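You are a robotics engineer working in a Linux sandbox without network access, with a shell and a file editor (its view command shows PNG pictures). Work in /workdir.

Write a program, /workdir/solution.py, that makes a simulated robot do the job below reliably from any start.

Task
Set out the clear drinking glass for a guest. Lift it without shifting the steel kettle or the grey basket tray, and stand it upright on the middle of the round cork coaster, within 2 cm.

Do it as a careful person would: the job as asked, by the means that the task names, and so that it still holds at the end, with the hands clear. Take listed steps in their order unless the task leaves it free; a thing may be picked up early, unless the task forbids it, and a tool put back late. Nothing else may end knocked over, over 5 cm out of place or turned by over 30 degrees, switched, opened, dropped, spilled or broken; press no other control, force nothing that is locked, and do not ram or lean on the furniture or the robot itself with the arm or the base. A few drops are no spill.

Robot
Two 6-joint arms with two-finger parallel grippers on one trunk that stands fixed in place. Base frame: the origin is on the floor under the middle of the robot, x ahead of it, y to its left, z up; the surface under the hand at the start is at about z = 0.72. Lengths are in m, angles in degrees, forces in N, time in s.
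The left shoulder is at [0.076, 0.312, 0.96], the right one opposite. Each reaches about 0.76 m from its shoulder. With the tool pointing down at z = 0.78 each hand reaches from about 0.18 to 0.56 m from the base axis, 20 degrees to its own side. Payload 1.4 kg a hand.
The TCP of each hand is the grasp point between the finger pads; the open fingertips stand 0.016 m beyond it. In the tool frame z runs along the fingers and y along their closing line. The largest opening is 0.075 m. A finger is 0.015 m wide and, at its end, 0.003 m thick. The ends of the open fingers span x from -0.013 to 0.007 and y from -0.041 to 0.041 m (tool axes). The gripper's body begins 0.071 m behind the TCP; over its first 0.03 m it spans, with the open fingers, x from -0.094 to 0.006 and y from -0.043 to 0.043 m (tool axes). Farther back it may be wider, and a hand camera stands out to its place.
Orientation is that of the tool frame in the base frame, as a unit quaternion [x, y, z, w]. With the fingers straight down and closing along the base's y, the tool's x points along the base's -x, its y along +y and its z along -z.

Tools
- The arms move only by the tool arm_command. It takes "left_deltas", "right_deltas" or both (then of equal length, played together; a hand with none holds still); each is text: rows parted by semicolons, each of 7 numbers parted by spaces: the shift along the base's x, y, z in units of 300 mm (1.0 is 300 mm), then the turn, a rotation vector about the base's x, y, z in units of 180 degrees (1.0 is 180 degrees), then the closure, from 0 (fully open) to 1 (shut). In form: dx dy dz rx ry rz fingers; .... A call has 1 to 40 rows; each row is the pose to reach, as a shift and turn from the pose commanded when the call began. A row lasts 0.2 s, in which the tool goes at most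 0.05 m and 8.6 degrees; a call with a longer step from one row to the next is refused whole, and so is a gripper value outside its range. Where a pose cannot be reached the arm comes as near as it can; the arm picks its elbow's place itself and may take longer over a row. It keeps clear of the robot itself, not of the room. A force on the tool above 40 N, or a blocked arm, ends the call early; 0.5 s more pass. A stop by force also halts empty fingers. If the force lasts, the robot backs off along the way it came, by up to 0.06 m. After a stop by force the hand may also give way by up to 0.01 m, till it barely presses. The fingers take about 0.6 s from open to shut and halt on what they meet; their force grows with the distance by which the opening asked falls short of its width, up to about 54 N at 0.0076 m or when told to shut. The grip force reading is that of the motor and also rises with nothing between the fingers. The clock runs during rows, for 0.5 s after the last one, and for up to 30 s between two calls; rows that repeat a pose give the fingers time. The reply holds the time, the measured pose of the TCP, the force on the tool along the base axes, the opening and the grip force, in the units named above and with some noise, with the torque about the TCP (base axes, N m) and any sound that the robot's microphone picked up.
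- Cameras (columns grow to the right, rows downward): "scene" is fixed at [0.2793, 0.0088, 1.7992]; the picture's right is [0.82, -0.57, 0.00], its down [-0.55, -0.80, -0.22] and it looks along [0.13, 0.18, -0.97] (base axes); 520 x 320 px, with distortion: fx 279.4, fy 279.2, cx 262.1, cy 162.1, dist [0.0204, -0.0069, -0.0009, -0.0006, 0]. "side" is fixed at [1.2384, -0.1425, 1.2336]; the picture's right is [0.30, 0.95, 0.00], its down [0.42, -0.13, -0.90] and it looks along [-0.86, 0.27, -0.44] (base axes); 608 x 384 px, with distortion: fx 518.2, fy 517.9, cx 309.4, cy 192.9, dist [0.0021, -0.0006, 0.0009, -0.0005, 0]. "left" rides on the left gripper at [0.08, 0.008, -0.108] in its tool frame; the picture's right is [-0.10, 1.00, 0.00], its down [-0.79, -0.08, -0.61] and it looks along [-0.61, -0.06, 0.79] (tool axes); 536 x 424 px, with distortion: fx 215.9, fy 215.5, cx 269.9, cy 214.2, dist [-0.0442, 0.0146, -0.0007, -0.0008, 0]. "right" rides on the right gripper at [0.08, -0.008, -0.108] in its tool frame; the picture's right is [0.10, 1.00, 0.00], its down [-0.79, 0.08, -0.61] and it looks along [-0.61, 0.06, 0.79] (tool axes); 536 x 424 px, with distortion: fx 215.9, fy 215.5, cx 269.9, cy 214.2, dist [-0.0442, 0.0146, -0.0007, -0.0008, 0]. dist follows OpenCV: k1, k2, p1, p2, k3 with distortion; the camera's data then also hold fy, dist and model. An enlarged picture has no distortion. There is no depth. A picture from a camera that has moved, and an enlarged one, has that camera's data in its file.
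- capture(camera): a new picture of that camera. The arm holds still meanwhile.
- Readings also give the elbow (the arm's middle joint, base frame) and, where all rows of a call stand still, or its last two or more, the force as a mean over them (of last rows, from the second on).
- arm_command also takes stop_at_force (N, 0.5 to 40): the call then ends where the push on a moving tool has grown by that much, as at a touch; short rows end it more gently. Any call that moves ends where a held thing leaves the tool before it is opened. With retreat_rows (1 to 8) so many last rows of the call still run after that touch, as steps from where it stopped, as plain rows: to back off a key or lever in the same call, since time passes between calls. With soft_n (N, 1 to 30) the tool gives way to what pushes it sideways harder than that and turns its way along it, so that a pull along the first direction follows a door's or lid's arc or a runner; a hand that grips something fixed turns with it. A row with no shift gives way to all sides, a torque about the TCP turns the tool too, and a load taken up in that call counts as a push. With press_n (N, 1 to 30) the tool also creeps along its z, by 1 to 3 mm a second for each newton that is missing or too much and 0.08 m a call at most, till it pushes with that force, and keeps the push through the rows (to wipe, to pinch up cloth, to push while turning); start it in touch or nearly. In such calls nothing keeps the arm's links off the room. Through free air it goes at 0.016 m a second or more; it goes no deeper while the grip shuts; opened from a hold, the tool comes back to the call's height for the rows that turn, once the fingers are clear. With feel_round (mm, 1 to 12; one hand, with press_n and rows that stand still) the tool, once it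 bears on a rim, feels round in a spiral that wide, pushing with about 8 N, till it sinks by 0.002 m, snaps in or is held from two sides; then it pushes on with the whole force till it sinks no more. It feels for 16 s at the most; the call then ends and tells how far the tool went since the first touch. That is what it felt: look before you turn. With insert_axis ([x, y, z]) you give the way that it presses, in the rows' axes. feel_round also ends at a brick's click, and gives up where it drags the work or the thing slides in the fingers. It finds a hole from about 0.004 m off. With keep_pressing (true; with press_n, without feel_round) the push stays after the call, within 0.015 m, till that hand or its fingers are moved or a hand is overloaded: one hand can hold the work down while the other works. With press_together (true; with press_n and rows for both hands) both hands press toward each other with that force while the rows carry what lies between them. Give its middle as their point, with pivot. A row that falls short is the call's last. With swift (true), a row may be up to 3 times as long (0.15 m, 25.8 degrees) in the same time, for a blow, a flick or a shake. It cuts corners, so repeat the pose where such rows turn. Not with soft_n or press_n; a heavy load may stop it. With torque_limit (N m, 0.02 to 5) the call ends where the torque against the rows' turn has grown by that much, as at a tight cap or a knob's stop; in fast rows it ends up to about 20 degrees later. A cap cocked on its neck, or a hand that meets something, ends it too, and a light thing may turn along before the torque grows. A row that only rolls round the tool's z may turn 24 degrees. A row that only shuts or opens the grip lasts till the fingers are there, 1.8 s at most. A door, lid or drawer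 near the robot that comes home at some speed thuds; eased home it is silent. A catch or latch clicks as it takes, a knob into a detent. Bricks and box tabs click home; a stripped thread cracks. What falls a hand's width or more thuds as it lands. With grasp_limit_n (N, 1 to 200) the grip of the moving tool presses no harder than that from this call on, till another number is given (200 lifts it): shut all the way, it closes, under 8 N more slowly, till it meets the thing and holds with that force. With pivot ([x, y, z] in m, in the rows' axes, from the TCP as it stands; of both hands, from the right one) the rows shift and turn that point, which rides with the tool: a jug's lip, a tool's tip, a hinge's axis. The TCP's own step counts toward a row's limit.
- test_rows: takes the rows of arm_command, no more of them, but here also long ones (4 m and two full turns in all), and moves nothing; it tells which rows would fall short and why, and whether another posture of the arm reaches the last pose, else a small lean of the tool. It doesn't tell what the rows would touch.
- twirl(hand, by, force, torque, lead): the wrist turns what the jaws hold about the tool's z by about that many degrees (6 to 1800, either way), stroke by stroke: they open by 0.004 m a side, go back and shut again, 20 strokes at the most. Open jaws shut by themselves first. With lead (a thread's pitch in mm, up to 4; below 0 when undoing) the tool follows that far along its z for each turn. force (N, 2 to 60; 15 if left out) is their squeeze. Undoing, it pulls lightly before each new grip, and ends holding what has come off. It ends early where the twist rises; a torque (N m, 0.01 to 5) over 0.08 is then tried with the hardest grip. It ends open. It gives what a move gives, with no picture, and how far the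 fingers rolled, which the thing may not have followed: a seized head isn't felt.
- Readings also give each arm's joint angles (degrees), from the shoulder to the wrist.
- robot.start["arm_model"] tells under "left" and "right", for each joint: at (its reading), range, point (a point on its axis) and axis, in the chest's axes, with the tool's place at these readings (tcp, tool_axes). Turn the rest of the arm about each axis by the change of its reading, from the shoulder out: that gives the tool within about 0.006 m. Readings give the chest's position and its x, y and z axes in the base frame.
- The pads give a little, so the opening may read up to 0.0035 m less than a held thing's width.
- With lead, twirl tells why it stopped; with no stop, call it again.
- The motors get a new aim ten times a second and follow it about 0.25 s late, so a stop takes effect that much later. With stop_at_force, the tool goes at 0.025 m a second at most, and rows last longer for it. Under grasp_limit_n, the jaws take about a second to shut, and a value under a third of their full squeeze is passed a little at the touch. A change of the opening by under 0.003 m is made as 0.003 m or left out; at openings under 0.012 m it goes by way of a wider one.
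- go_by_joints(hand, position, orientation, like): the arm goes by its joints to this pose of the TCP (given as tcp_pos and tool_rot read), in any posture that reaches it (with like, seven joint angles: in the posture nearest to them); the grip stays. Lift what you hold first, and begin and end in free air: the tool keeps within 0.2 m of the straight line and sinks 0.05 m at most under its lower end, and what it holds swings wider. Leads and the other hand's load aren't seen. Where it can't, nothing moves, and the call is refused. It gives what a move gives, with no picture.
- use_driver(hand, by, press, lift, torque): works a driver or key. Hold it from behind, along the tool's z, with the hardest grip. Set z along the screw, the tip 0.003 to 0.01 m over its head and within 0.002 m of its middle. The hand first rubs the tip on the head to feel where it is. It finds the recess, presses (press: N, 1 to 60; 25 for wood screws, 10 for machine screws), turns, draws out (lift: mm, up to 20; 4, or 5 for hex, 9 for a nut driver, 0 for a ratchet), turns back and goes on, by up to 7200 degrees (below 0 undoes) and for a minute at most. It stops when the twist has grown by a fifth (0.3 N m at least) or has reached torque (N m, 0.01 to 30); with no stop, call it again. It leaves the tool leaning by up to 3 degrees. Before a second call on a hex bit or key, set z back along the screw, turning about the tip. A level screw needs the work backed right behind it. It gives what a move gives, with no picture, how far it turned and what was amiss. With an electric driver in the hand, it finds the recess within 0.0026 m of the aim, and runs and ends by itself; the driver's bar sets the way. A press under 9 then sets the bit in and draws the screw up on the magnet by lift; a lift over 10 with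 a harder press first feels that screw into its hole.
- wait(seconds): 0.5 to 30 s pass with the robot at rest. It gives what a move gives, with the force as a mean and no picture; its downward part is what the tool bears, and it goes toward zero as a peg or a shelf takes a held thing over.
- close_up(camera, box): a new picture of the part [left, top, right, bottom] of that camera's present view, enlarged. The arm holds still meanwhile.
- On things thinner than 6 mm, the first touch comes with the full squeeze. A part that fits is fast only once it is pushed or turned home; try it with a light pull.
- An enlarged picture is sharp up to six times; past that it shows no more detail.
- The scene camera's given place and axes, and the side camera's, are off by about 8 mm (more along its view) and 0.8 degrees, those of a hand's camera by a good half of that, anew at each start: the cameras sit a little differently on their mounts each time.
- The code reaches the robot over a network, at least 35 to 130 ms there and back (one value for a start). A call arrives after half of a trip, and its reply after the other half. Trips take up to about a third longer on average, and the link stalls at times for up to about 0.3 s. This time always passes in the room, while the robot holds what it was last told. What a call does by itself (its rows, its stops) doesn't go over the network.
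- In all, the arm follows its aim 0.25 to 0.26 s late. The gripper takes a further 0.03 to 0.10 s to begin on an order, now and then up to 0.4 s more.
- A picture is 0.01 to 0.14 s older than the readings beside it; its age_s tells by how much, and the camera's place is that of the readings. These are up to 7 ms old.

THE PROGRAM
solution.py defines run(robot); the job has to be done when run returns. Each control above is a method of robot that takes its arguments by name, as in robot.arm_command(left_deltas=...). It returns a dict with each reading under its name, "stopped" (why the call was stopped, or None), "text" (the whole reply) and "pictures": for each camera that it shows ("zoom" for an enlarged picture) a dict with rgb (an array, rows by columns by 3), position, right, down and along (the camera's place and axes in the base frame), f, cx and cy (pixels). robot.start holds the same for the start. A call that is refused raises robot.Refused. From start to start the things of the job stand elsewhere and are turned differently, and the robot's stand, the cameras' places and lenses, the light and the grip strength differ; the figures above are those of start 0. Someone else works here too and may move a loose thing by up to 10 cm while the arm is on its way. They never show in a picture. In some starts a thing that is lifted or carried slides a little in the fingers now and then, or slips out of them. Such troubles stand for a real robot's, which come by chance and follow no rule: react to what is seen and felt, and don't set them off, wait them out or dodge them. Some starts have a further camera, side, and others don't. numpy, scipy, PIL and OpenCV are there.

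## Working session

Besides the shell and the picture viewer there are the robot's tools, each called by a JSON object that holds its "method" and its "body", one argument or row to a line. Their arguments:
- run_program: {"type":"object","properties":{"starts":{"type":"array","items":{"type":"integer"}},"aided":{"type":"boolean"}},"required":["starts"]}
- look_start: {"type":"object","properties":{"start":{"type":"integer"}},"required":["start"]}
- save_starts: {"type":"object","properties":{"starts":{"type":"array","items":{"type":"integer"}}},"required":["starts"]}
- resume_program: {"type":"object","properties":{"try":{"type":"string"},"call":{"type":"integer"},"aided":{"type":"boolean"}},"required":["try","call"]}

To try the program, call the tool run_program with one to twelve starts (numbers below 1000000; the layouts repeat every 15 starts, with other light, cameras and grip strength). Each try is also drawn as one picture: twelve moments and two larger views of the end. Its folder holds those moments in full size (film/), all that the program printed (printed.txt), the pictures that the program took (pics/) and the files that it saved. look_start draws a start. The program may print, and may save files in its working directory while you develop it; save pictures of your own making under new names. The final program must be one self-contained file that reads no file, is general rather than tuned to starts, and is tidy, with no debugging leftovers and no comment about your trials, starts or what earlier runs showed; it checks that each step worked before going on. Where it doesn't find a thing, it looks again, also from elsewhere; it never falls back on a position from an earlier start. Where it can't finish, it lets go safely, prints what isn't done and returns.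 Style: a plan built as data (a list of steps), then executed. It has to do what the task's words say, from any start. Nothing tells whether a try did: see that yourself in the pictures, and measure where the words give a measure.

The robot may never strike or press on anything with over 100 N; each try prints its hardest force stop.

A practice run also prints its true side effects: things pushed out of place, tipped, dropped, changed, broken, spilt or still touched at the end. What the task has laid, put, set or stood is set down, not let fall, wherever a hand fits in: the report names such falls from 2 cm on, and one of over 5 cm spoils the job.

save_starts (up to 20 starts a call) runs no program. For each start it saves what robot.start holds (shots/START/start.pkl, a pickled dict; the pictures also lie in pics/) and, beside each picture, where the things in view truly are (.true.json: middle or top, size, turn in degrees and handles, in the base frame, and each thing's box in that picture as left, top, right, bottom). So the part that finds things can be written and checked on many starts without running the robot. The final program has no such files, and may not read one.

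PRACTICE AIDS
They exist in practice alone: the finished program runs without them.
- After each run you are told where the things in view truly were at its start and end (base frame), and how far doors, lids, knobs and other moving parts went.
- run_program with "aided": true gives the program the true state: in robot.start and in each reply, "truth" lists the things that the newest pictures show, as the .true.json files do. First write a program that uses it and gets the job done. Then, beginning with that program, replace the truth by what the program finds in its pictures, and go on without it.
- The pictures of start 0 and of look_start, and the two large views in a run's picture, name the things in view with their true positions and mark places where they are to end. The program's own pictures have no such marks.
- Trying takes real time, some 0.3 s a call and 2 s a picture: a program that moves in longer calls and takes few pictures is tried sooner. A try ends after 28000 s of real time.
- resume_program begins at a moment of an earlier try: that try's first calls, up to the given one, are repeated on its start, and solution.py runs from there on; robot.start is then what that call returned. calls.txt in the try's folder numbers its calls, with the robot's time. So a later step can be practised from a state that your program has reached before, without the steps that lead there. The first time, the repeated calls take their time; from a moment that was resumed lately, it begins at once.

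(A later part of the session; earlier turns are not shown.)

```bash
cd /workdir; wc dev/main.py; cat dev/main.py
```

```text
  797  4202 37250 dev/main.py
"""Take the drinking glass out of the tray and stand it on the middle of the cork coaster."""
import copy
from collections import namedtuple
from functools import partial

import cv2
import numpy as np
from scipy.spatial.transform import Rotation

UP = np.array([0.0, 0.0, 1.0])

# Sizes of the things, in metres.
TABLE_Z = 0.72
GLASS_HEIGHT, RIM_RADIUS, LIP_RADIUS, FOOT_RADIUS, RIM_BEVEL = 0.108, 0.036, 0.0345, 0.0265, 0.0008
COASTER_RADIUS, COASTER_HEIGHT = 0.05, 0.006
COASTER_Z, STANDING_Z = TABLE_Z + COASTER_HEIGHT, TABLE_Z + 0.003
TRAY_HALF, TRAY_CORNER, TRAY_HEIGHT = np.array([0.1355, 0.176]), 0.04, 0.069

# Outline of a finger as its hand's camera sees it: tool axes, y counted from the jaw's face.
FINGER = np.array([[-0.0378, 0.0008, -0.0202], [-0.006, -0.0004, 0.016], [0.0056, -0.0004, 0.0159],
                   [0.0076, 0.0013, 0.0128], [0.007, 0.006, -0.0115], [0.0081, 0.0209, -0.0495]])
FINGER_SAMPLES = (20, 8, 2, 14, 16)

TRUNK_FRONT, CAMERA_BEHIND = 0.215, 0.13   # the hand's camera has to stay ahead of this x; how far it trails the TCP
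PITCHES = (30, 35, 40, 45)                 # degrees by which the fingers may point forward from straight down
DEEP_GRIP, SHALLOW_GRIP = 0.03, 0.018      # the TCP below the glass's rim
LOW_CARRY, HIGH_CARRY = 0.04, 0.095        # the glass's foot above where it stood
CLEAR_Z = TABLE_Z + 0.19                   # from here on up the empty hand passes over the glass
TOLERANCE = 0.014                          # the glass's middle from the coaster's, as measured
ROUNDS = 10


class Setback(Exception):
    """A step did not work out; the job has to be looked at and planned afresh."""


class OutOfReach(Setback):
    pass


def length(vector):
    return float(np.linalg.norm(vector))


def unit(vector):
    return vector / length(vector)


def flat(vector):
    return np.array([vector[0], vector[1], 0.0])


def at_height(point, z):
    return np.array([point[0], point[1], z])


def level_direction(heading):
    return np.array([np.cos(heading), np.sin(heading), 0.0])


def tool_rotation(heading, pitch):
    """The jaws level, and the fingers pitched (degrees) from straight down toward the heading (radians)."""
    return Rotation.from_euler("ZY", [heading, np.radians(180 - pitch)])


# ---------------------------------------------------------------- pictures and model fitting

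class View:
    """An undistorted picture with its camera's pose and a map of its edges."""

    def __init__(self, picture):
        self.origin = np.array(picture["position"], float)
        self.axes = np.array([picture["right"], picture["down"], picture["along"]], float)
        self.f = float(picture["f"])
        self.centre = np.array([picture["cx"], picture["cy"]], float)
        self.rgb = np.ascontiguousarray(picture["rgb"])
        if "dist" in picture:
            lens = np.array([[self.f, 0, picture["cx"]], [0, picture.get("fy", self.f), picture["cy"]], [0, 0, 1]])
            ideal = lens.copy()
            ideal[1, 1] = self.f
            self.rgb = cv2.undistort(self.rgb, lens, np.array(picture["dist"], float), None, ideal)
        self.size = np.array(self.rgb.shape[1::-1])
        tone = cv2.GaussianBlur(np.log(self.rgb.astype(np.float32).mean(2) + 15), (0, 0), 0.9)
        gx, gy = (cv2.Sobel(tone, cv2.CV_32F, *order, scale=1 / 8) for order in ((1, 0), (0, 1)))
        slope = np.hypot(gx, gy) + 1e-6
        self.edges = {0: np.dstack([gx * gx - gy * gy, 2 * gx * gy]) / (slope * (slope + 0.04))[..., None]}

    def posed(self, origin, axes):
        view = copy.copy(self)
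        view.origin, view.axes = origin, axes
        return view

    def project(self, points):
        local = (np.asarray(points) - self.origin) @ self.axes.T
        return self.centre + self.f * local[..., :2] / np.maximum(local[..., 2:], 1e-3)

    def on_plane(self, pixels, z):
        xy = (np.asarray(pixels, float) - self.centre) / self.f
        rays = np.concatenate([xy, np.ones_like(xy[..., :1])], -1) @ self.axes
        return self.origin + rays * (z - self.origin[2]) / np.minimum(rays[..., 2:], -1e-3)

    def pixels(self, size, point):
        """How many pixels a thing of this size covers at the point."""
        return size * self.f / length(point - self.origin)

    def box(self, point, radius):
        """The part of the picture that shows a ball of this radius round the point."""
        middle = self.project(point)
        half = radius * self.f / max((point - self.origin) @ self.axes[2], 0.05)
        half = min(half, self.size.min() / 2)
        middle = np.clip(middle, half, self.size - half)
        return [int(value) for value in (*(middle - half), *(middle + half))]

    def support(self, points, tangents, blur):
        """How well an edge runs through each point along its tangent, from -1 to 1."""
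        blur = max(round(blur, 1), 0.1)
        if blur not in self.edges:
            self.edges[blur] = cv2.GaussianBlur(self.edges[0], (0, 0), blur)
        pixels = self.project(points)
        tx, ty = np.moveaxis(self.project(points + 1e-3 * tangents) - pixels, -1, 0)
        edge = sample(self.edges[blur], pixels)
        return -(edge[..., 0] * (tx * tx - ty * ty) + edge[..., 1] * 2 * tx * ty) / (tx * tx + ty * ty + 1e-12)


def sample(image, pixels):
    return cv2.remap(image, pixels.astype(np.float32), None, cv2.INTER_LINEAR)


def circle(radius, z, count):
    angle = (np.arange(count) + 0.5) * 2 * np.pi / count
    cos, sin, zero = np.cos(angle), np.sin(angle), np.zeros(count)
    return np.c_[radius * cos, radius * sin, zero + z], np.c_[-sin, cos, zero]


def segment(start, end, count):
    along = np.subtract(end, start)
    return start + np.outer((np.arange(count) + 0.5) / count, along), np.tile(unit(along), (count, 1))


def join(*curves):
    return tuple(np.concatenate(part) for part in zip(*curves))


def scatter(score, start, spans, count, keep):
    """The best few of many poses strewn round the start."""
    poses = start + np.random.default_rng(0).uniform(-1, 1, (count, len(spans))) @ spans
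    scores = np.concatenate([score(part) for part in np.array_split(poses, 1 + count // 3000)])
    return poses[np.argsort(-scores)[:keep]]


def climb(score, poses, spans, rounds, tries=16, shrink=0.85):
    """Improve each pose by ever smaller random steps; gives the poses and scores, best first."""
    rng = np.random.default_rng(0)
    for count in range(rounds):
        steps = rng.normal(size=(len(poses), tries, len(spans))) * shrink ** count
        steps *= rng.random(steps.shape) < 0.6
        steps[:, 0] = 0
        moved = poses[:, None] + steps @ spans
        scores = score(moved.reshape(-1, poses.shape[1])).reshape(len(poses), tries)
        poses = moved[np.arange(len(poses)), scores.argmax(1)]
    order = np.argsort(-scores.max(1))
    return poses[order], scores.max(1)[order]


def sight_axes(view, point):
    """Sideways, upward and lengthwise of the line of sight to the point."""
    along = unit(point - view.origin)
    side = unit(np.cross(along, UP))
    return np.array([side, np.cross(side, along), along])


# ---------------------------------------------------------------- finding things

class Glass(namedtuple("Glass", "rim axis")):
    """The middle of the glass's rim and the direction from its foot to there."""

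    @property
    def foot(self):
        return self.rim - GLASS_HEIGHT * self.axis

    @property
    def lean(self):
        return np.degrees(np.arccos(np.clip(self.axis[2], -1, 1)))


def turn_between(start, end):
    return Rotation.align_vectors([end], [start])[0]


def glass_outline(view, poses, upright, count):
    """Points, tangents and weights of the rim and flanks, for poses of rim centre and tilt from upright."""
    axes = (upright * Rotation.from_rotvec(np.c_[poses[:, 3:], np.zeros(len(poses))])).as_matrix()
    eye = np.einsum("mji,mj->mi", axes, view.origin - poses[:, :3])
    taper = (RIM_RADIUS - FOOT_RADIUS) / GLASS_HEIGHT
    rim = join(circle(RIM_RADIUS, -RIM_BEVEL, count), circle(LIP_RADIUS, 0, count))
    points, tangents = ([np.broadcast_to(part, (len(poses),) + part.shape)] for part in rim)
    weights = [np.ones(2 * count)]
    spread = np.arccos(np.clip((RIM_RADIUS + taper * eye[:, 2]) / np.hypot(eye[:, 0], eye[:, 1]), -1, 1))
    depths = 0.06 * (np.arange(count // 2)[:, None] + 0.5) / (count // 2)
    for sign in (-1, 1):
        angle = np.arctan2(eye[:, 1], eye[:, 0]) + sign * spread
        outward = np.c_[np.cos(angle), np.sin(angle), np.zeros(len(poses))][:, None]
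        along = outward * taper + UP
        flank = outward * RIM_RADIUS - along * depths - RIM_BEVEL * UP
        beside = flank + outward * np.resize([0.0015, 0.003, 0.0045], depths.shape)
        points += [flank, beside]
        tangents += [np.broadcast_to(along, flank.shape)] * 2
        weights += [np.ones(len(depths)), np.full(len(depths), -0.5)]
    back = axes.transpose(0, 2, 1)
    return (np.concatenate(points, 1) @ back + poses[:, None, :3], np.concatenate(tangents, 1) @ back,
            np.concatenate(weights) / (3 * count))


def fit_glass(view, guess, reach, tilt):
    """The glass in a hand camera's view, within about reach (m) and tilt (rad) of the guess, and how well it fits."""
    upright = turn_between(UP, guess.axis)
    sight = sight_axes(view, guess.rim)
    start, limits = np.r_[guess.rim, 0, 0], np.array([reach] * 3 + [tilt] * 2)

    def score(blur, count, strict=True):
        def rate(poses):
            points, tangents, weights = glass_outline(view, poses, upright, count)
            support = view.support(points, tangents, view.pixels(blur, guess.rim))
            return support @ (weights if strict else weights.clip(0)) - 0.02 * (((poses - start) / limits) ** 2).sum(1)
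        return rate

    def spans(across, depth, turn):
        block = np.eye(5) * min(turn, tilt)
        block[:3, :3] = sight * np.minimum([[across], [across], [depth]], reach)
        return block

    poses = start[None]
    if reach > 0.005:
        count = int(8000 * max(1, (reach / 0.03) ** 2))
        poses = scatter(score(0.003, 24, False), start, spans(reach, reach, tilt), count, 40)
        poses, _ = climb(score(0.0013, 32, False), poses, spans(0.003, 0.008, 0.03), 8, shrink=0.75)
    poses = scatter(score(0.0005, 48), poses[0], spans(0.004, 0.02, 0.04), 4000, 40)
    poses, _ = climb(score(0.0004, 48), poses, spans(0.0006, 0.003, 0.012), 8)
    poses, scores = climb(score(0.0002, 96), poses[:6], spans(0.0003, 0.0012, 0.005), 12, 24)
    return Glass(poses[0, :3], (upright * Rotation.from_rotvec([*poses[0, 3:], 0])).apply(UP)), scores[0]


def fit_rim(view, guess, reach):
    """The rim of the standing glass as the overhead camera sees it, and how well it fits."""
    def score(blur, count):
        points, tangents = join(circle(RIM_RADIUS, 0, count), circle(RIM_RADIUS - 0.0025, 0, count))
        return lambda poses: view.support(points + poses[:, None], tangents, view.pixels(blur, guess)).mean(1)

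    poses = scatter(score(0.002, 16), guess, np.diag([reach, reach, 0]), 2000 + int(8e5 * reach ** 2), 60)
    poses, scores = climb(score(0.0007, 40), poses, np.diag([0.002, 0.002, 0.006]), 8, shrink=0.75)
    return view.on_plane(view.project(poses[0]), guess[2]), scores[0]


def fit_tray(view):
    """The middle and heading of the tray's rim in the overhead view, and how well it fits."""
    def score(blur, count):
        corners, tangents = circle(TRAY_CORNER, 0, 2 * count + 2)
        inner = np.r_[TRAY_HALF - TRAY_CORNER, 0]
        curves = [(corners + np.sign(corners) * inner, tangents)]
        for sign in (-1, 1):
            curves.append(segment([sign * TRAY_HALF[0], -inner[1], 0], [sign * TRAY_HALF[0], inner[1], 0], count))
            curves.append(segment([-inner[0], sign * TRAY_HALF[1], 0], [inner[0], sign * TRAY_HALF[1], 0], count))
        points, tangents = join(*curves)

        def rate(poses):
            back = Rotation.from_rotvec(-poses[:, 3:] * UP).as_matrix()
            return view.support(points @ back + poses[:, None, :3], tangents @ back, blur).mean(1)
        return rate

    rim_z = TABLE_Z + TRAY_HEIGHT
    poses = scatter(score(3, 7), np.array([0.55, 0, rim_z, 0]), np.diag([0.4, 0.7, 0, np.pi / 2]), 150000, 60)
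    poses, _ = climb(score(1.5, 21), poses, np.diag([0.008, 0.008, 0.008, 0.05]), 10)
    poses, scores = climb(score(0.6, 21), poses, np.diag([0.002, 0.002, 0.004, 0.01]), 10)
    return view.on_plane(view.project(poses[0, :3]), rim_z), poses[0, 3], scores[0]


def cork_map(view):
    """Near 1 where the picture has the colour of cork, near -1 elsewhere."""
    red, _, blue = cv2.GaussianBlur(view.rgb.astype(np.float32), (0, 0), 1.2).transpose(2, 0, 1)
    return np.tanh(((red - blue) / (red + blue + 20) - 0.14) / 0.05)


def fit_coaster(view, guess, reach, glass=None):
    """The middle of the coaster's top within reach of the guess, and the share of its edge that fits."""
    cork = cork_map(view)
    if glass is not None:
        turn = turn_between(UP, glass.axis)
        hull = np.r_[turn.apply(circle(RIM_RADIUS + 0.003, 0, 24)[0]) + glass.rim,
                     turn.apply(circle(FOOT_RADIUS + 0.005, -0.002, 24)[0]) + glass.foot]
        cv2.fillConvexPoly(cork, cv2.convexHull(view.project(hull).astype(np.int32)), 0)
    outward = circle(1, 0, 48)[0]
    pixel = 1 / view.pixels(1, guess)
    near = outward @ (view.origin - guess) > COASTER_RADIUS
    edge = outward * (COASTER_RADIUS + pixel) - COASTER_HEIGHT * np.outer(near, UP)

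    def score(gap):
        def rate(poses):
            inside, outside = (sample(cork, view.project(poses[:, None] + edge + outward * offset))
                               for offset in np.array([-1, 1]) * (gap + pixel))
            return np.minimum(inside, -outside).clip(0).mean(1)
        return rate

    poses = scatter(score(0.008), guess, np.diag([reach, reach, 0]), 2000 + int(8e4 * reach ** 2), 20)
    sight = sight_axes(view, poses[0])
    poses, _ = climb(score(0.004), poses, sight * [[0.004], [0.004], [0.008]], 10)
    poses, _ = climb(score(0.0005), poses[:5], sight * [[0.001], [0.001], [0.004]], 12)
    return poses[0], score(0.004)(poses[:1])[0]


def fit_camera(views):
    """How far a hand's camera sits from its given place, from (view in tool axes, opening) of its fingers."""
    outlines = []
    for view, opening in views:
        sides = [(FINGER + [0, opening / 2, 0]) * [1, sign, 1] for sign in (-1, 1)]
        first = 0 if opening > 0.01 else 2
        outlines.append((view, *join(*(segment(side[i], side[i + 1], FINGER_SAMPLES[i])
                                       for side in sides for i in range(first, len(FINGER_SAMPLES))))))

    def score(blur):
        return lambda shifts: np.mean([view.support(points - shifts[:, None], tangents, blur).mean(1)
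                                       for view, points, tangents in outlines], 0)

    axes = views[0][0].axes
    shifts = scatter(score(3), np.zeros(3), axes * [[0.012], [0.012], [0.022]], 8000, 30)
< truncated lines 327-478 >
...  """Add a picture of the fingers, and work out from all of them where the camera sits."""
        view = self.look(self.position + self.rotation.apply([0, 0, -0.012]), 0.055)
        self.finger_views.append((view.posed(self.camera.origin, self.camera.axes), self.opening))
        self.camera_shift, score = fit_camera(self.finger_views)
        return score

    def level(self, glass):
        """Learn the slack from a glass that stands upright; gives that glass as it then lies from the hand."""
        turn = turn_between(glass.axis, UP)
        self.slack = self.reading.inv() * turn * self.rotation
        return Glass(self.position + turn.apply(glass.rim - self.position), UP)


# ---------------------------------------------------------------- the job

class Tray(namedtuple("Tray", "middle heading")):
    def local(self, points):
        return Rotation.from_rotvec(-self.heading * UP).apply(points - self.middle)[..., :2]

    def outside(self, points):
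        """How far the points lie outside the tray's rim; below zero within it."""
        beyond = np.abs(self.local(points)) - TRAY_HALF + TRAY_CORNER
        return np.linalg.norm(beyond.clip(0), axis=-1) + beyond.max(-1).clip(None, 0) - TRAY_CORNER


Leg = namedtuple("Leg", "arm goal on_coaster")
Step = namedtuple("Step", "name action")


class Job:
    """What is known of the table, and the steps that move the glass.

    `tray`, `coaster` and `rim` are places as surveyed. `glass` and `target` are places as the working hand
    finds them, which differ from those by `bias`. `grasp` is the held glass in that hand's tool axes.
    """

    def __init__(self, robot):
        self.arms = [Arm(robot, side) for side in ("left", "right")]
        self.fixed = {name: FixedCamera(robot, name) for name in ("scene", "side") if name in robot.start["pictures"]}
        self.tray = self.coaster = self.rim = self.expected = None
        self.glass = self.target = self.grasp = None
        self.bias = np.zeros(3)
        self.margin = 0.02

    # Surveying

    def eyes(self):
        """The cameras to survey with, one after the other, each with the arms out of its way."""
        for bearing in (45, 70):
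            for arm in self.arms:
                arm.park(bearing)
            yield self.fixed["scene"]
        if "side" in self.fixed:
            yield self.fixed["side"]
        for arm in self.arms:
            for bearing in (-30, 5):
                arm.park(bearing, 0.3, TABLE_Z + 0.33, 0)
                yield arm
            arm.park()

    def find_rim(self, eye):
        places = [place for place in (self.expected, self.tray.middle, self.coaster) if place is not None]
        for place in places:
            guess = at_height(place, STANDING_Z + GLASS_HEIGHT)
            rim, score = fit_rim(eye.look(guess, 0.2), guess, 0.17)
            if score > 0.46:
                return rim
        return None

    def survey(self):
        """Find the tray, the coaster and the glass afresh."""
        self.tray = self.coaster = self.rim = None
        for eye in self.eyes():
            view = eye.look()
            if self.tray is None:
                middle, heading, score = fit_tray(view)
                self.tray = Tray(middle, heading) if score > 0.45 else None
            if self.coaster is None:
                place, score = fit_coaster(view, np.array([0.5, 0, COASTER_Z]), 0.6)
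                self.coaster = view.on_plane(view.project(place), COASTER_Z) if score > 0.25 else None
            if self.rim is None and self.tray is not None:
                self.rim = self.find_rim(eye)
            if self.rim is not None and self.coaster is not None:
                break
        else:
            missing = "tray" if self.tray is None else "coaster" if self.coaster is None else "standing glass"
            raise Setback(f"no camera finds the {missing}")
        self.expected = self.rim
        if length(flat(self.rim - self.coaster)) < 0.1:
            view = eye.look(self.coaster + 0.04 * UP, 0.12)
            self.rim, _ = fit_rim(view, self.rim, 0.01)
            place, _ = fit_coaster(view, self.coaster, 0.03, Glass(self.rim, UP))
            self.coaster = view.on_plane(view.project(place), COASTER_Z)
        for arm in self.arms:
            if arm is eye:
                arm.park()

    def miss(self):
        return length(flat(self.rim - self.coaster))

    # Planning

    def pitch_for(self, arm, *places):
        """The steepest pitch at which the arm can lift the glass at all the places, or None."""
        points = np.array([at_height(place, STANDING_Z + GLASS_HEIGHT + HIGH_CARRY - DEEP_GRIP) for place in places])
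        return next((pitch for pitch in PITCHES if arm.spare_reach(points, pitch).min() > self.margin), None)

    def free_spot(self, arms):
        """A place for the glass on the table between tray and coaster that these arms reach."""
        coaster = self.tray.local(self.coaster)
        low, high = np.minimum(-TRAY_HALF, coaster - COASTER_RADIUS), np.maximum(TRAY_HALF, coaster + COASTER_RADIUS)
        spots = np.stack(np.meshgrid(*(np.arange(a, b, 0.005) for a, b in zip(low, high))), -1).reshape(-1, 2)
        places = Rotation.from_rotvec(self.tray.heading * UP).apply(np.c_[spots, np.zeros(len(spots))])
        places += at_height(self.tray.middle, STANDING_Z + GLASS_HEIGHT + HIGH_CARRY - DEEP_GRIP)
        room = [np.minimum(spots - low, high - spots).min(1) - 0.06, self.tray.outside(places) - 0.06,
                np.linalg.norm(spots - coaster, axis=1) - 0.1, places[:, 0] - TRUNK_FRONT - CAMERA_BEHIND]
        room += [arm.spare_reach(places, PITCHES[-1]) - self.margin for arm in arms]
        return at_height(places[np.min(room, 0).argmax()], TABLE_Z)

    def next_leg(self):
        """Straight to the coaster if one arm reaches both; else to a spot where the other arm takes over."""
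        pitches = [(self.pitch_for(arm, self.rim, self.coaster), arm) for arm in self.arms]
        direct = sorted(((pitch, arm) for pitch, arm in pitches if pitch), key=lambda choice: choice[0])
        if direct:
            return Leg(direct[0][1], self.coaster, True)
        arm = min(self.arms, key=lambda arm: arm.polar(self.rim)[1])
        return Leg(arm, self.free_spot(self.arms), False)

    def plan(self):
        leg = self.next_leg()
        return [Step("approach the glass", partial(self.approach, leg)),
                Step("put the fingers round it", partial(self.straddle, leg.arm)),
                Step("grip it", partial(self.grip, leg.arm)),
                Step("lift it", partial(self.lift, leg.arm))] + self.placing_plan(leg)

    def placing_plan(self, leg):
        return [Step("carry it", partial(self.carry, leg)),
                Step("line it up", partial(self.line_up, leg)),
                Step("set it down", partial(self.set_down, leg.arm)),
                Step("let go of it", partial(self.let_go, leg.arm))]

    def rescue_plan(self):
        """The steps that put down a glass that is still in a hand."""
        return [step for arm in self.arms if arm.holding
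                for step in self.placing_plan(Leg(arm, self.free_spot([arm]), False))]

    # Watching the glass from the hand

    def see_standing(self, arm, rim, reach, tilt):
        glass, score = fit_glass(arm.look(rim - 0.015 * UP, 0.07 + reach), Glass(rim, UP), reach, tilt)
        if score < 0.33 or length(glass.rim - rim) > 2 * reach:
            raise Setback("the glass does not stand where it was seen")
        self.glass = arm.level(glass)

    def see_held(self, arm):
        """Check that the glass is still in the hand, and see how it sits there now."""
        if not arm.holding:
            raise Setback("the glass is not in the hand")
        view = arm.look(self.held(arm).rim - 0.04 * UP, 0.085)
        fits = [fit_glass(view, self.held(arm), *limits) for limits in ((0.004, 0.04), (0.012, 0.2))]
        glass, score = fits[1] if fits[1][1] > fits[0][1] + 0.04 else fits[0]
        if score > 0.3:
            self.note_grasp(arm, glass)

    def note_grasp(self, arm, glass):
        back = arm.rotation.inv()
        self.grasp = Glass(back.apply(glass.rim - arm.position), back.apply(glass.axis))

    def held(self, arm):
        return Glass(arm.position + arm.rotation.apply(self.grasp.rim), arm.rotation.apply(self.grasp.axis))

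    # Picking up

    def stand_off(self, arm, rim, back, height, pitch):
        heading = arm.heading_at(rim)
        arm.go(rim - back * level_direction(heading) + height * UP, tool_rotation(heading, pitch))

    def approach(self, leg):
        arm = leg.arm
        self.stand_off(arm, self.rim, 0.1, 0.1, self.pitch_for(arm, self.rim) or PITCHES[-1])
        if not arm.finger_views:
            arm.set_grip(1)
            arm.calibrate()
            arm.set_grip(0)
        arm.calibrate()
        self.see_standing(arm, self.rim, 0.06, 0.1)
        self.bias = flat(self.glass.rim - self.rim)
        pitch = self.pitch_for(arm, self.glass.rim, leg.goal + self.bias) or PITCHES[-1] + 3
        self.stand_off(arm, self.glass.rim, 0.04, 0.04, max(pitch - arm.slack.as_rotvec(degrees=True)[1], PITCHES[0]))
        if arm.calibrate() < 0.3:
            raise Setback("the hand's camera does not make out its fingers")
        self.see_standing(arm, self.glass.rim, 0.015, 0.04)

    def grip_depth(self, arm):
        """How far below the rim to grip: less where a fingertip would come near the tray's wall."""
        side = np.cross(UP, arm.ahead)
        tips = [self.rim + along * arm.ahead + across * side for along in (-0.01, 0.015) for across in (-0.044, 0.044)]
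        return DEEP_GRIP if np.abs(self.tray.outside(np.array(tips)) + 0.003).min() > 0.013 else SHALLOW_GRIP

    def straddle(self, arm):
        """The glass all but fills the open jaws: go down behind its widest part, then forward round it."""
        depth = self.grip_depth(arm)
        for back, height in ((0.036, 0.025), (0.036, -0.01), (0.018, -0.7 * depth), (0, -depth)):
            for _ in range(4):
                arm.go(self.glass.rim - back * arm.ahead + height * UP, step=0.015)
                self.see_standing(arm, self.glass.rim, 0.004, 0.02)
                miss = self.glass.rim - back * arm.ahead + height * UP - arm.position
                if abs(miss @ np.cross(UP, arm.ahead)) < (0.0025 if back else 0.004) and length(miss) < 0.01:
                    break
            else:
                raise Setback("the hand does not come into line with the glass")
        self.bias = flat(self.glass.rim - self.rim)

    def grip(self, arm):
        self.note_grasp(arm, self.glass)
        arm.set_grip(1)
        self.see_held(arm)

    def lift(self, arm):
        position, rotation = arm.heaved(0.025)
        arm.go(position + 0.025 * UP, rotation, step=0.012)
        self.see_held(arm)
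        self.rise(arm, self.glass.foot, LOW_CARRY)

    # Carrying and putting down

    def bring(self, arm, foot):
        """Bring the held glass's foot to this point, upright."""
        heading = turn_between(arm.ahead, level_direction(arm.heading_at(foot)))
        rotation = heading * turn_between(self.held(arm).axis, UP) * arm.rotation
        arm.go(foot - rotation.apply(self.grasp.foot), rotation, step=0.02)
        self.expected = foot - self.bias
        self.see_held(arm)

    def rise(self, arm, place, height):
        """Raise the glass over the place till its foot is this high above where it stood."""
        aim = at_height(place, self.glass.foot[2] + height)
        for _ in range(3):
            if self.held(arm).foot[2] > aim[2] - 0.008:
                return
            self.bring(arm, aim)
        raise Setback("the arm does not raise the glass")

    def travel(self, arm):
        """Carry the glass over the target: low over the bare table, high where the tray is near the way."""
        foot = self.held(arm).foot
        way = [arm.point_at(*polar) for polar in np.linspace(arm.polar(foot), arm.polar(self.target), 20)]
        height = LOW_CARRY if self.tray.outside(np.array(way) - self.bias).min() > 0.05 else HIGH_CARRY
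        self.rise(arm, foot, height)
        self.bring(arm, at_height(self.target, self.glass.foot[2] + height))

    def carry(self, leg):
        self.target = leg.goal + self.bias + (self.glass.foot[2] - STANDING_Z) * UP
        self.travel(leg.arm)

    def line_up(self, leg):
        """Lower the glass to just above its place, steering by the coaster as the hand's camera sees it."""
        arm = leg.arm
        for _ in range(8):
            if leg.on_coaster:
                place, score = fit_coaster(arm.look(), self.target, 0.15, self.held(arm))
                if score < 0.12 or abs(place[2] - self.target[2]) > 0.03:
                    raise Setback("the hand's camera does not see the coaster")
                self.target = place
            miss = self.held(arm).foot - self.target
            if length(flat(miss)) < 0.005 and miss[2] < 0.02:
                return
            if length(flat(miss)) > 0.04:
                self.travel(arm)
            else:
                self.bring(arm, self.target + max(0.012, 0.4 * miss[2]) * UP)
        if length(flat(self.held(arm).foot - self.target)) > 0.01:
            raise Setback("the glass does not come into line with its place")

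    def set_down(self, arm):
        """Go down in short steps till the hand follows no longer."""
        for _ in range(10):
            before = arm.position[2]
            stopped = arm.move(*arm.heaved(-0.007), stop_at_force=6)
            gap = self.held(arm).foot[2] - self.target[2]
            if not arm.holding:
                raise Setback("the glass is not in the hand")
            if gap < 0.007 and (stopped or before - arm.position[2] < 0.002):
                return
            if gap < -0.025:
                break
        raise Setback("the glass does not come to stand")

    def let_go(self, arm):
        rim = self.held(arm).rim
        arm.set_grip(0)
        self.see_standing(arm, rim, 0.008, 0.06)
        side = np.cross(UP, arm.ahead)
        arm.go(arm.position + side * (side @ (self.glass.rim - arm.position)))
        arm.withdraw()


def execute(plan):
    for step in plan:
        try:
            step.action()
        except Setback as setback:
            raise type(setback)(f"could not {step.name}: {setback}") from None


def run(robot):
    job = Job(robot)
    for _ in range(ROUNDS):
        try:
            execute(job.rescue_plan())
            job.survey()
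            if job.miss() < TOLERANCE:
                print(f"Done, {1000 * job.miss():.0f} mm off.")
                return
            execute(job.plan())
        except Setback as setback:
            print(setback)
            if isinstance(setback, OutOfReach):
                job.margin += 0.015
            if "no camera" in str(setback):
                break
    print("Not done.")
```

```bash
cd /workdir; ls; ls dev; cat dev/wrap.py dev/build.sh; cat dev/rep.py dev/held.py dev/down.py dev/showlog.py
```

```text
dev
pics
runs
shots
solution.py
start0
view
build.sh
down.py
e1.py
e2.py
fing.pkl
held.py
kin.py
last.py
lib0.py
lift.py
main.py
mont.py
montage.py
rep.py
showlog.py
strad.py
t1.py
t2.py
t3.py
t4.py
t5.py
t6.py
t7.py
vis.py
wrap.py


# ======== dev wrapper ========
import pickle as _pk, sys as _sys, time as _time, traceback as _tb
_LOG=[]
def _where():
    f=_sys._getframe(2); n=[]
    while f:
        if isinstance(f.f_locals.get('self'),Job): n.append(f.f_code.co_name)
        f=f.f_back
    return '/'.join(n[::-1])
def _vd(v): return dict(rgb=v.rgb,position=v.origin,right=v.axes[0],down=v.axes[1],along=v.axes[2],f=v.f,cx=v.centre[0],cy=v.centre[1])
def _plain(x):
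    if isinstance(x,View): return _vd(x)
    if isinstance(x,(tuple,list)): return [_plain(y) for y in x]
    if isinstance(x,Rotation): return x.as_quat()
    if isinstance(x,Arm): return x.side
    if isinstance(x,dict): return {k:_plain(v) for k,v in x.items()}
    return x
_JOB=[]
def _arms():
    return {a.side:dict(p=a.position.copy(),read=a.reading.as_quat(),slack=a.slack.as_rotvec(),w=a.opening,shift=a.camera_shift) for a in _JOB[0].arms} if _JOB else {}
def _hook(name):
    fn=globals()[name]
    def w(*a,**k):
        t=_time.process_time(); r=fn(*a,**k)
        _LOG.append(dict(kind=name,where=_where(),args=_plain(a),kw=_plain(k),out=_plain(r),arms=_arms(),cpu=_time.process_time()-t)); return r
    globals()[name]=w
for _n in [n for n in list(globals()) if n.startswith('fit_')]: _hook(_n)
_ji=Job.__init__
def _init(s,r): _ji(s,r); _JOB[:]=[s]
Job.__init__=_init
class _Proxy:
    def __init__(s,r): s._r=r; s.start=r.start; s.Refused=r.Refused; s.n=0
    def __getattr__(s,n):
        def call(**k):
            o=getattr(s._r,n)(**k); s.n+=1
            _LOG.append(dict(kind=n,n=s.n,where=_where(),kw=k,out={a:b for a,b in o.items() if a not in('pictures',)})); return o
        return call
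_run=run
def run(robot):
    try: _run(_Proxy(robot))
    finally: _pk.dump(_LOG,open('log.pkl','wb'))
cd /workdir; cat dev/main.py dev/wrap.py > solution.py; python3 -c "import solution"
import sys,pickle,glob,re,numpy as np,cv2
sys.path.insert(0,'dev')
from main import *
from showlog import grid,logs
np.set_printoptions(suppress=True,linewidth=200)
mm=lambda x:np.round(np.array(x)*1000,1).tolist()
def dots(v,im,P,col):
    for u,w in v.project(P.reshape(-1,3)):
        if abs(u)<5000 and abs(w)<5000: cv2.circle(im,(int(u*16),int(w*16)),16,col,-1,cv2.LINE_AA,4)
def pic(e):
    k=e['kind']
    if k=='fit_camera':
        v=View(e['args'][0][-1][0]); w=e['args'][0][-1][1]
    else: v=View(e['args'][0])
    im=(255*(v.rgb/255.)**0.7).astype(np.uint8)
    if k=='fit_glass':
        rim,ax=e['out'][0]
        P,T,W=glass_outline(v,np.r_[rim,0,0][None],turn_between(UP,ax),24); dots(v,im,P[0][W>0],(255,0,0))
        dots(v,im,turn_between(UP,ax).apply(circle(FOOT_RADIUS,0,16)[0])+rim-ax*GLASS_HEIGHT,(0,255,0))
    if k=='fit_rim': dots(v,im,circle(.04,0,16)[0]+e['out'][0],(255,0,0))
    if k=='fit_coaster': dots(v,im,circle(.05,0,32)[0]+e['out'][0],(0,0,255))
    if k=='fit_camera':
        for s in(-1,1): dots(v,im,(FINGER+[0,w/2,0])*[1,s,1]-e['out'][0],(255,0,0))
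    return im
def line(e):
    k=e['kind']; o=e['out']; wh=e['where']
    if k=='arm_command':
        h='left' if 'left_deltas' in e['kw'] else 'right'
        last=np.array(e['kw'][h+'_deltas'].split(';')[-1].split(),float)
        return f"{e['n']} {wh} {h[0]} d{mm(last[:3]*.3)} r{np.round(last[3:6]*180,1).tolist()} -> {mm(o[h+'_tcp_pos'])} F{o[h+'_force']} w{o[h+'_width']} g{o[h+'_grip_force']} {o['stopped'] or ''}"
    if not k.startswith('fit_'): return None
    s=f"   {k} {o[-1]:.2f} "
    if k in('fit_glass',):
        v=e['args'][0]; h=min(e['arms'],key=lambda h:length(e['arms'][h]['p']-v['position'])); a=e['arms'][h]
        R=Rotation.from_quat(a['read'])*Rotation.from_rotvec(a['slack']); rim,ax=o[0]
        y=R.apply([0,1,0]); u=unit(np.cross(y,UP)); B=np.array([u,np.cross(UP,u),UP])
        s+=f"rim{mm(rim)} rel{mm(B@(rim-a['p']))} lean{np.round(np.degrees(B@ax)[:2],1).tolist()} slack{np.round(np.degrees(a['slack']),1).tolist()}"
    else: s+=str(mm(o[0]))
    return s
if __name__=='__main__':
    ims=[]
    for d,L in logs(sys.argv[1]):
        for i,e in enumerate(L):
            if re.search(sys.argv[2],e['where']+' '+e['kind']):
                l=line(e)
                if l and 'q' not in sys.argv[3:]: print(l)
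                if e['kind'].startswith('fit_'): ims.append((f"{d.split('_')[1][5:]} {e['where'][:22]} {e['out'][-1]:.2f}",pic(e)))
    if ims:
        n=int(np.ceil(np.sqrt(len(ims)*1.3))); grid(ims,n,min(536,1600//n),'view/m.png')
import sys; sys.path.insert(0,'dev')
from rep import *
for d,L in logs(sys.argv[1]):
    print(d)
    for e in L:
        if e['kind']=='fit_glass' and ('see_held' in e['where'] or 'let_go' in e['where']):
            v=e['args'][0]; h=min(e['arms'],key=lambda h:length(e['arms'][h]['p']-v['position'])); a=e['arms'][h]
            R=Rotation.from_quat(a['read'])*Rotation.from_rotvec(a['slack']); rim,ax=e['out'][0]
            t=R.inv().apply(rim-a['p']); x=R.inv().apply(ax)
            print(f"  {e['where'][:6]:6} {e['out'][1]:.2f} {mm(t)} p{np.degrees(np.arctan2(-x[0],-x[2])):.1f} r{np.degrees(x[1]):.1f} w{a['w']} footz {1000*(rim-ax*GLASS_HEIGHT)[2]:.0f}")
        if e['kind']=='arm_command' and e['out']['stopped']: print('  ',e['out']['stopped'][:110])
import sys; sys.path.insert(0,'dev')
from rep import *
for d,L in logs(sys.argv[1]):
    print(d); prev=None
    for e in L:
        if e['kind']=='arm_command':
            h='left' if 'left_deltas' in e['kw'] else 'right'; o=e['out']; p=np.array(o[h+'_tcp_pos']); R=Rotation.from_quat(o[h+'_tool_rot'])
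            u=unit(np.cross(R.apply([0,1,0]),UP)); B=np.array([u,np.cross(UP,u),UP])
            if re.search(sys.argv[2],e['where']):
                last=np.array(e['kw'][h+'_deltas'].split(';')[-1].split(),float)
                T=[t for t in o.get('truth',[]) if t['name']=='drinking glass']
                print('  ',e['where'][:7],h[0],'cmd',np.round(B@last[:3]*300).astype(int),'got',np.round(B@(p-prev[0])*1000,1),'pitch %.1f'%-np.degrees((prev[1].inv()*R).as_rotvec()[1]),'Fz',o.get(h+'_mean force',o[h+'_force'])[2],(o['stopped'] or '')[:16],T and (T[0]['centre'],T[0]['tilt']))
            prev=(p,R)
import sys,cv2,numpy as np,pickle,glob,re
def grid(ims,n,W,out):
    o=[]
    for lab,im in ims:
        s=W/im.shape[1]
        im=cv2.resize(np.ascontiguousarray(im[:,:,::-1]),(W,int(im.shape[0]*s)),interpolation=cv2.INTER_AREA if s<1 else cv2.INTER_CUBIC)
        cv2.putText(im,lab,(3,14),0,0.45,(0,255,255),1); o.append(im)
    H=max(i.shape[0] for i in o)
    o=[np.pad(i,((0,H-i.shape[0]),(0,0),(0,0))) for i in o]
    while len(o)%n: o.append(o[0]*0)
    cv2.imwrite(out,np.vstack([np.hstack(o[i:i+n]) for i in range(0,len(o),n)]))
def logs(pat):
    for d in sorted(glob.glob('runs/'+pat),key=lambda d:[int(x) for x in re.findall(r'\d+',d)]):
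        try: yield d.split('/')[-1],pickle.load(open(d+'/log.pkl','rb'))
        except FileNotFoundError: pass
def gam(im,g=0.7): return (255*(im/255.)**g).astype(np.uint8)
if __name__=='__main__':
    ims=[(d+' '+e['tag'],gam(e['pic']['rgb'])) for d,L in logs(sys.argv[1]) for e in L if re.search(sys.argv[2],e['tag'])]
    grid(ims,int(sys.argv[3]),int(sys.argv[4]),'view/m.png')
```

```bash
cd /workdir; sed -n 280,485p dev/main.py
```

```text
    return np.tanh(((red - blue) / (red + blue + 20) - 0.14) / 0.05)


def fit_coaster(view, guess, reach, glass=None):
    """The middle of the coaster's top within reach of the guess, and the share of its edge that fits."""
    cork = cork_map(view)
    if glass is not None:
        turn = turn_between(UP, glass.axis)
        hull = np.r_[turn.apply(circle(RIM_RADIUS + 0.003, 0, 24)[0]) + glass.rim,
                     turn.apply(circle(FOOT_RADIUS + 0.005, -0.002, 24)[0]) + glass.foot]
        cv2.fillConvexPoly(cork, cv2.convexHull(view.project(hull).astype(np.int32)), 0)
    outward = circle(1, 0, 48)[0]
    pixel = 1 / view.pixels(1, guess)
    near = outward @ (view.origin - guess) > COASTER_RADIUS
    edge = outward * (COASTER_RADIUS + pixel) - COASTER_HEIGHT * np.outer(near, UP)

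    def score(gap):
        def rate(poses):
            inside, outside = (sample(cork, view.project(poses[:, None] + edge + outward * offset))
                               for offset in np.array([-1, 1]) * (gap + pixel))
            return np.minimum(inside, -outside).clip(0).mean(1)
        return rate

    poses = scatter(score(0.008), guess, np.diag([reach, reach, 0]), 2000 + int(8e4 * reach ** 2), 20)
    sight = sight_axes(view, poses[0])
    poses, _ = climb(score(0.004), poses, sight * [[0.004], [0.004], [0.008]], 10)
    poses, _ = climb(score(0.0005), poses[:5], sight * [[0.001], [0.001], [0.004]], 12)
    return poses[0], score(0.004)(poses[:1])[0]


def fit_camera(views):
    """How far a hand's camera sits from its given place, from (view in tool axes, opening) of its fingers."""
    outlines = []
    for view, opening in views:
        sides = [(FINGER + [0, opening / 2, 0]) * [1, sign, 1] for sign in (-1, 1)]
        first = 0 if opening > 0.01 else 2
        outlines.append((view, *join(*(segment(side[i], side[i + 1], FINGER_SAMPLES[i])
                                       for side in sides for i in range(first, len(FINGER_SAMPLES))))))

    def score(blur):
        return lambda shifts: np.mean([view.support(points - shifts[:, None], tangents, blur).mean(1)
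                                       for view, points, tangents in outlines], 0)

    axes = views[0][0].axes
    shifts = scatter(score(3), np.zeros(3), axes * [[0.012], [0.012], [0.022]], 8000, 30)
    shifts, _ = climb(score(1.5), shifts, axes * [[0.001], [0.001], [0.002]], 10)
    shifts, scores = climb(score(0.6), shifts[:5], axes * [[0.0003], [0.0003], [0.001]], 14)
    return shifts[0], scores[0]


# ---------------------------------------------------------------- the robot

class FixedCamera:
    def __init__(self, robot, name):
        self.robot, self.name = robot, name
        self.whole = View(robot.start["pictures"][name])

    def look(self, point=None, radius=None):
        """A picture of the surroundings of the point, or else of the whole view."""
        if point is None:
            return View(self.robot.capture(camera=self.name)["pictures"][self.name])
        return View(self.robot.close_up(camera=self.name, box=self.whole.box(point, radius))["pictures"]["zoom"])


class Arm:
    """One arm with its gripper and camera.

    The joints give, so the hand is turned a few degrees from its reading. `slack` holds that turn as
    the camera last saw it, and `rotation` is the reading with the slack added.
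    """

    def __init__(self, robot, side):
        self.robot, self.side = robot, side
        self.outward = 1 if side == "left" else -1
        self.closure = 0.0
        self.slack = Rotation.identity()
        self.read(robot.start)
        view = View(robot.start["pictures"][side])
        self.camera = view.posed(self.reading.inv().apply(view.origin - self.position),
                                 view.axes @ self.reading.as_matrix())
        self.camera_shift = np.zeros(3)
        self.finger_views = []
        model = robot.start["arm_model"][side]
        joints = np.array(model["point"]) + robot.start["chest position"]
        self.shoulder = at_height(joints[0], joints[1, 2])
        self.shoulder_out = length(flat(joints[1] - joints[0]))
        self.span = length(joints[3] - joints[1]) + length(joints[4] - joints[3])
        self.wrist = np.array(model["tool_axes"]) @ (np.array(model["point"][4]) - model["tcp"])

    def read(self, reply):
        self.position = np.array(reply[f"{self.side}_tcp_pos"])
        self.reading = Rotation.from_quat(reply[f"{self.side}_tool_rot"])
        self.opening = reply[f"{self.side}_width"]

    @property
    def rotation(self):
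        return self.reading * self.slack

    @property
    def ahead(self):
        """The level direction in which the fingers point."""
        return unit(np.cross(self.rotation.apply([0, 1, 0]), UP))

    @property
    def holding(self):
        return self.closure == 1 and 0.05 < self.opening < 0.074

    def polar(self, point):
        """Bearing, distance and height of a point, about the arm's upright joint."""
        way = flat(point - self.shoulder)
        return np.array([np.arctan2(way[1], way[0]), length(way), point[2]])

    def point_at(self, bearing, distance, z):
        return at_height(self.shoulder + distance * level_direction(bearing), z)

    def heading_at(self, point):
        """The way to point the hand there: along the arm, but turned aside where its camera would meet the trunk."""
        bearing = self.polar(point)[0]
        least = np.arccos(np.clip((point[0] - TRUNK_FRONT) / CAMERA_BEHIND, 0, 1))
        return np.copysign(max(abs(bearing), least), bearing)

    def spare_reach(self, points, pitch):
        """How much farther out than the points the TCP can go at this pitch."""
        back, _, rise = tool_rotation(0, pitch).apply(self.wrist)
        rise = points[..., 2] + rise - self.shoulder[2]
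        reach = self.shoulder_out + np.sqrt(self.span ** 2 - rise ** 2) - back
        return reach - np.linalg.norm((points - self.shoulder)[..., :2], axis=-1)

    def move(self, position, rotation=None, step=0.03, settle=2, **options):
        """Swing to the pose round the upright joint, easing in and out; gives the reason if it was stopped."""
        start, end = self.polar(self.position), self.polar(position)
        turn = np.zeros(3) if rotation is None else (rotation * self.rotation.inv()).as_rotvec()
        way = length((end - start) * [max(start[1], end[1]), 1, 1])
        count = int(np.ceil(max(min(way / step, 36), length(turn) / np.radians(5), 2)))
        times = np.minimum(np.arange(1, count + settle + 1) / count, 1)
        rows = [[*(self.point_at(*(start + share * (end - start))) - self.position) / 0.3, *share * turn / np.pi,
                 self.closure] for share in times ** 2 * (3 - 2 * times)]
        text = ";".join(" ".join(f"{value:.5f}" for value in row) for row in rows)
        reply = self.robot.arm_command(**{f"{self.side}_deltas": text}, **options)
        self.read(reply)
        if any("out of reach" in key for key in reply):
            raise OutOfReach(f"the {self.side} arm cannot reach the pose")
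        return reply["stopped"]

    def go(self, position, rotation=None, **options):
        stopped = self.move(position, rotation, **options)
        if stopped:
            raise Setback(f"the {self.side} arm was stopped ({stopped})")

    def heaved(self, height):
        """The pose after a small swing about the shoulder, whose spring takes up a change of load that way."""
        turn = Rotation.from_rotvec(np.cross(unit(flat(self.position - self.shoulder)), UP) * height / self.span)
        position = self.shoulder + turn.apply(self.position - self.shoulder)
        return at_height(position, self.position[2] + height), turn * self.rotation

    def set_grip(self, closure):
        self.closure = closure
        self.move(self.position)

    def withdraw(self):
        """Rise from among the things on the table, drawing in a stretched arm on the way."""
        for _ in range(3):
            bearing, distance, z = self.polar(self.position)
            if z > CLEAR_Z:
                return
            back = np.clip(distance - 0.3, 0, 0.035)
            self.go(self.position + 0.07 * UP - back * self.ahead, step=0.015, settle=0)

    def park(self, bearing=45, distance=0.25, z=TABLE_Z + 0.3, pitch=20):
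        """Go to a pose high beside the table; the bearing counts toward the arm's own side."""
        bearing = self.outward * np.radians(bearing)
        place = self.point_at(bearing, distance, z)
        if length(place - self.position) > 0.03:
            self.withdraw()
            self.go(place, tool_rotation(bearing, pitch), settle=0)
        if self.closure:
            self.set_grip(0)

    def posed(self, view):
        """The view from where this hand's camera really is, as far as that is known."""
        turn = self.rotation
        return view.posed(self.position + turn.apply(self.camera.origin + self.camera_shift),
                          self.camera.axes @ turn.as_matrix().T)

    def look(self, point=None, radius=None):
        """A picture of the surroundings of the point, or else of the whole view."""
        if point is None:
            view = View(self.robot.capture(camera=self.side)["pictures"][self.side])
        else:
            box = self.posed(self.camera).box(point, radius)
            view = View(self.robot.close_up(camera=self.side, box=box)["pictures"]["zoom"])
        self.reading = Rotation.from_matrix(view.axes.T @ self.camera.axes)
        self.position = view.origin - self.reading.apply(self.camera.origin)
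        return self.posed(view)

    def calibrate(self):
        """Add a picture of the fingers, and work out from all of them where the camera sits."""
        view = self.look(self.position + self.rotation.apply([0, 0, -0.012]), 0.055)
        self.finger_views.append((view.posed(self.camera.origin, self.camera.axes), self.opening))
        self.camera_shift, score = fit_camera(self.finger_views)
        return score

    def level(self, glass):
        """Learn the slack from a glass that stands upright; gives that glass as it then lies from the hand."""
        turn = turn_between(glass.axis, UP)
        self.slack = self.reading.inv() * turn * self.rotation
```

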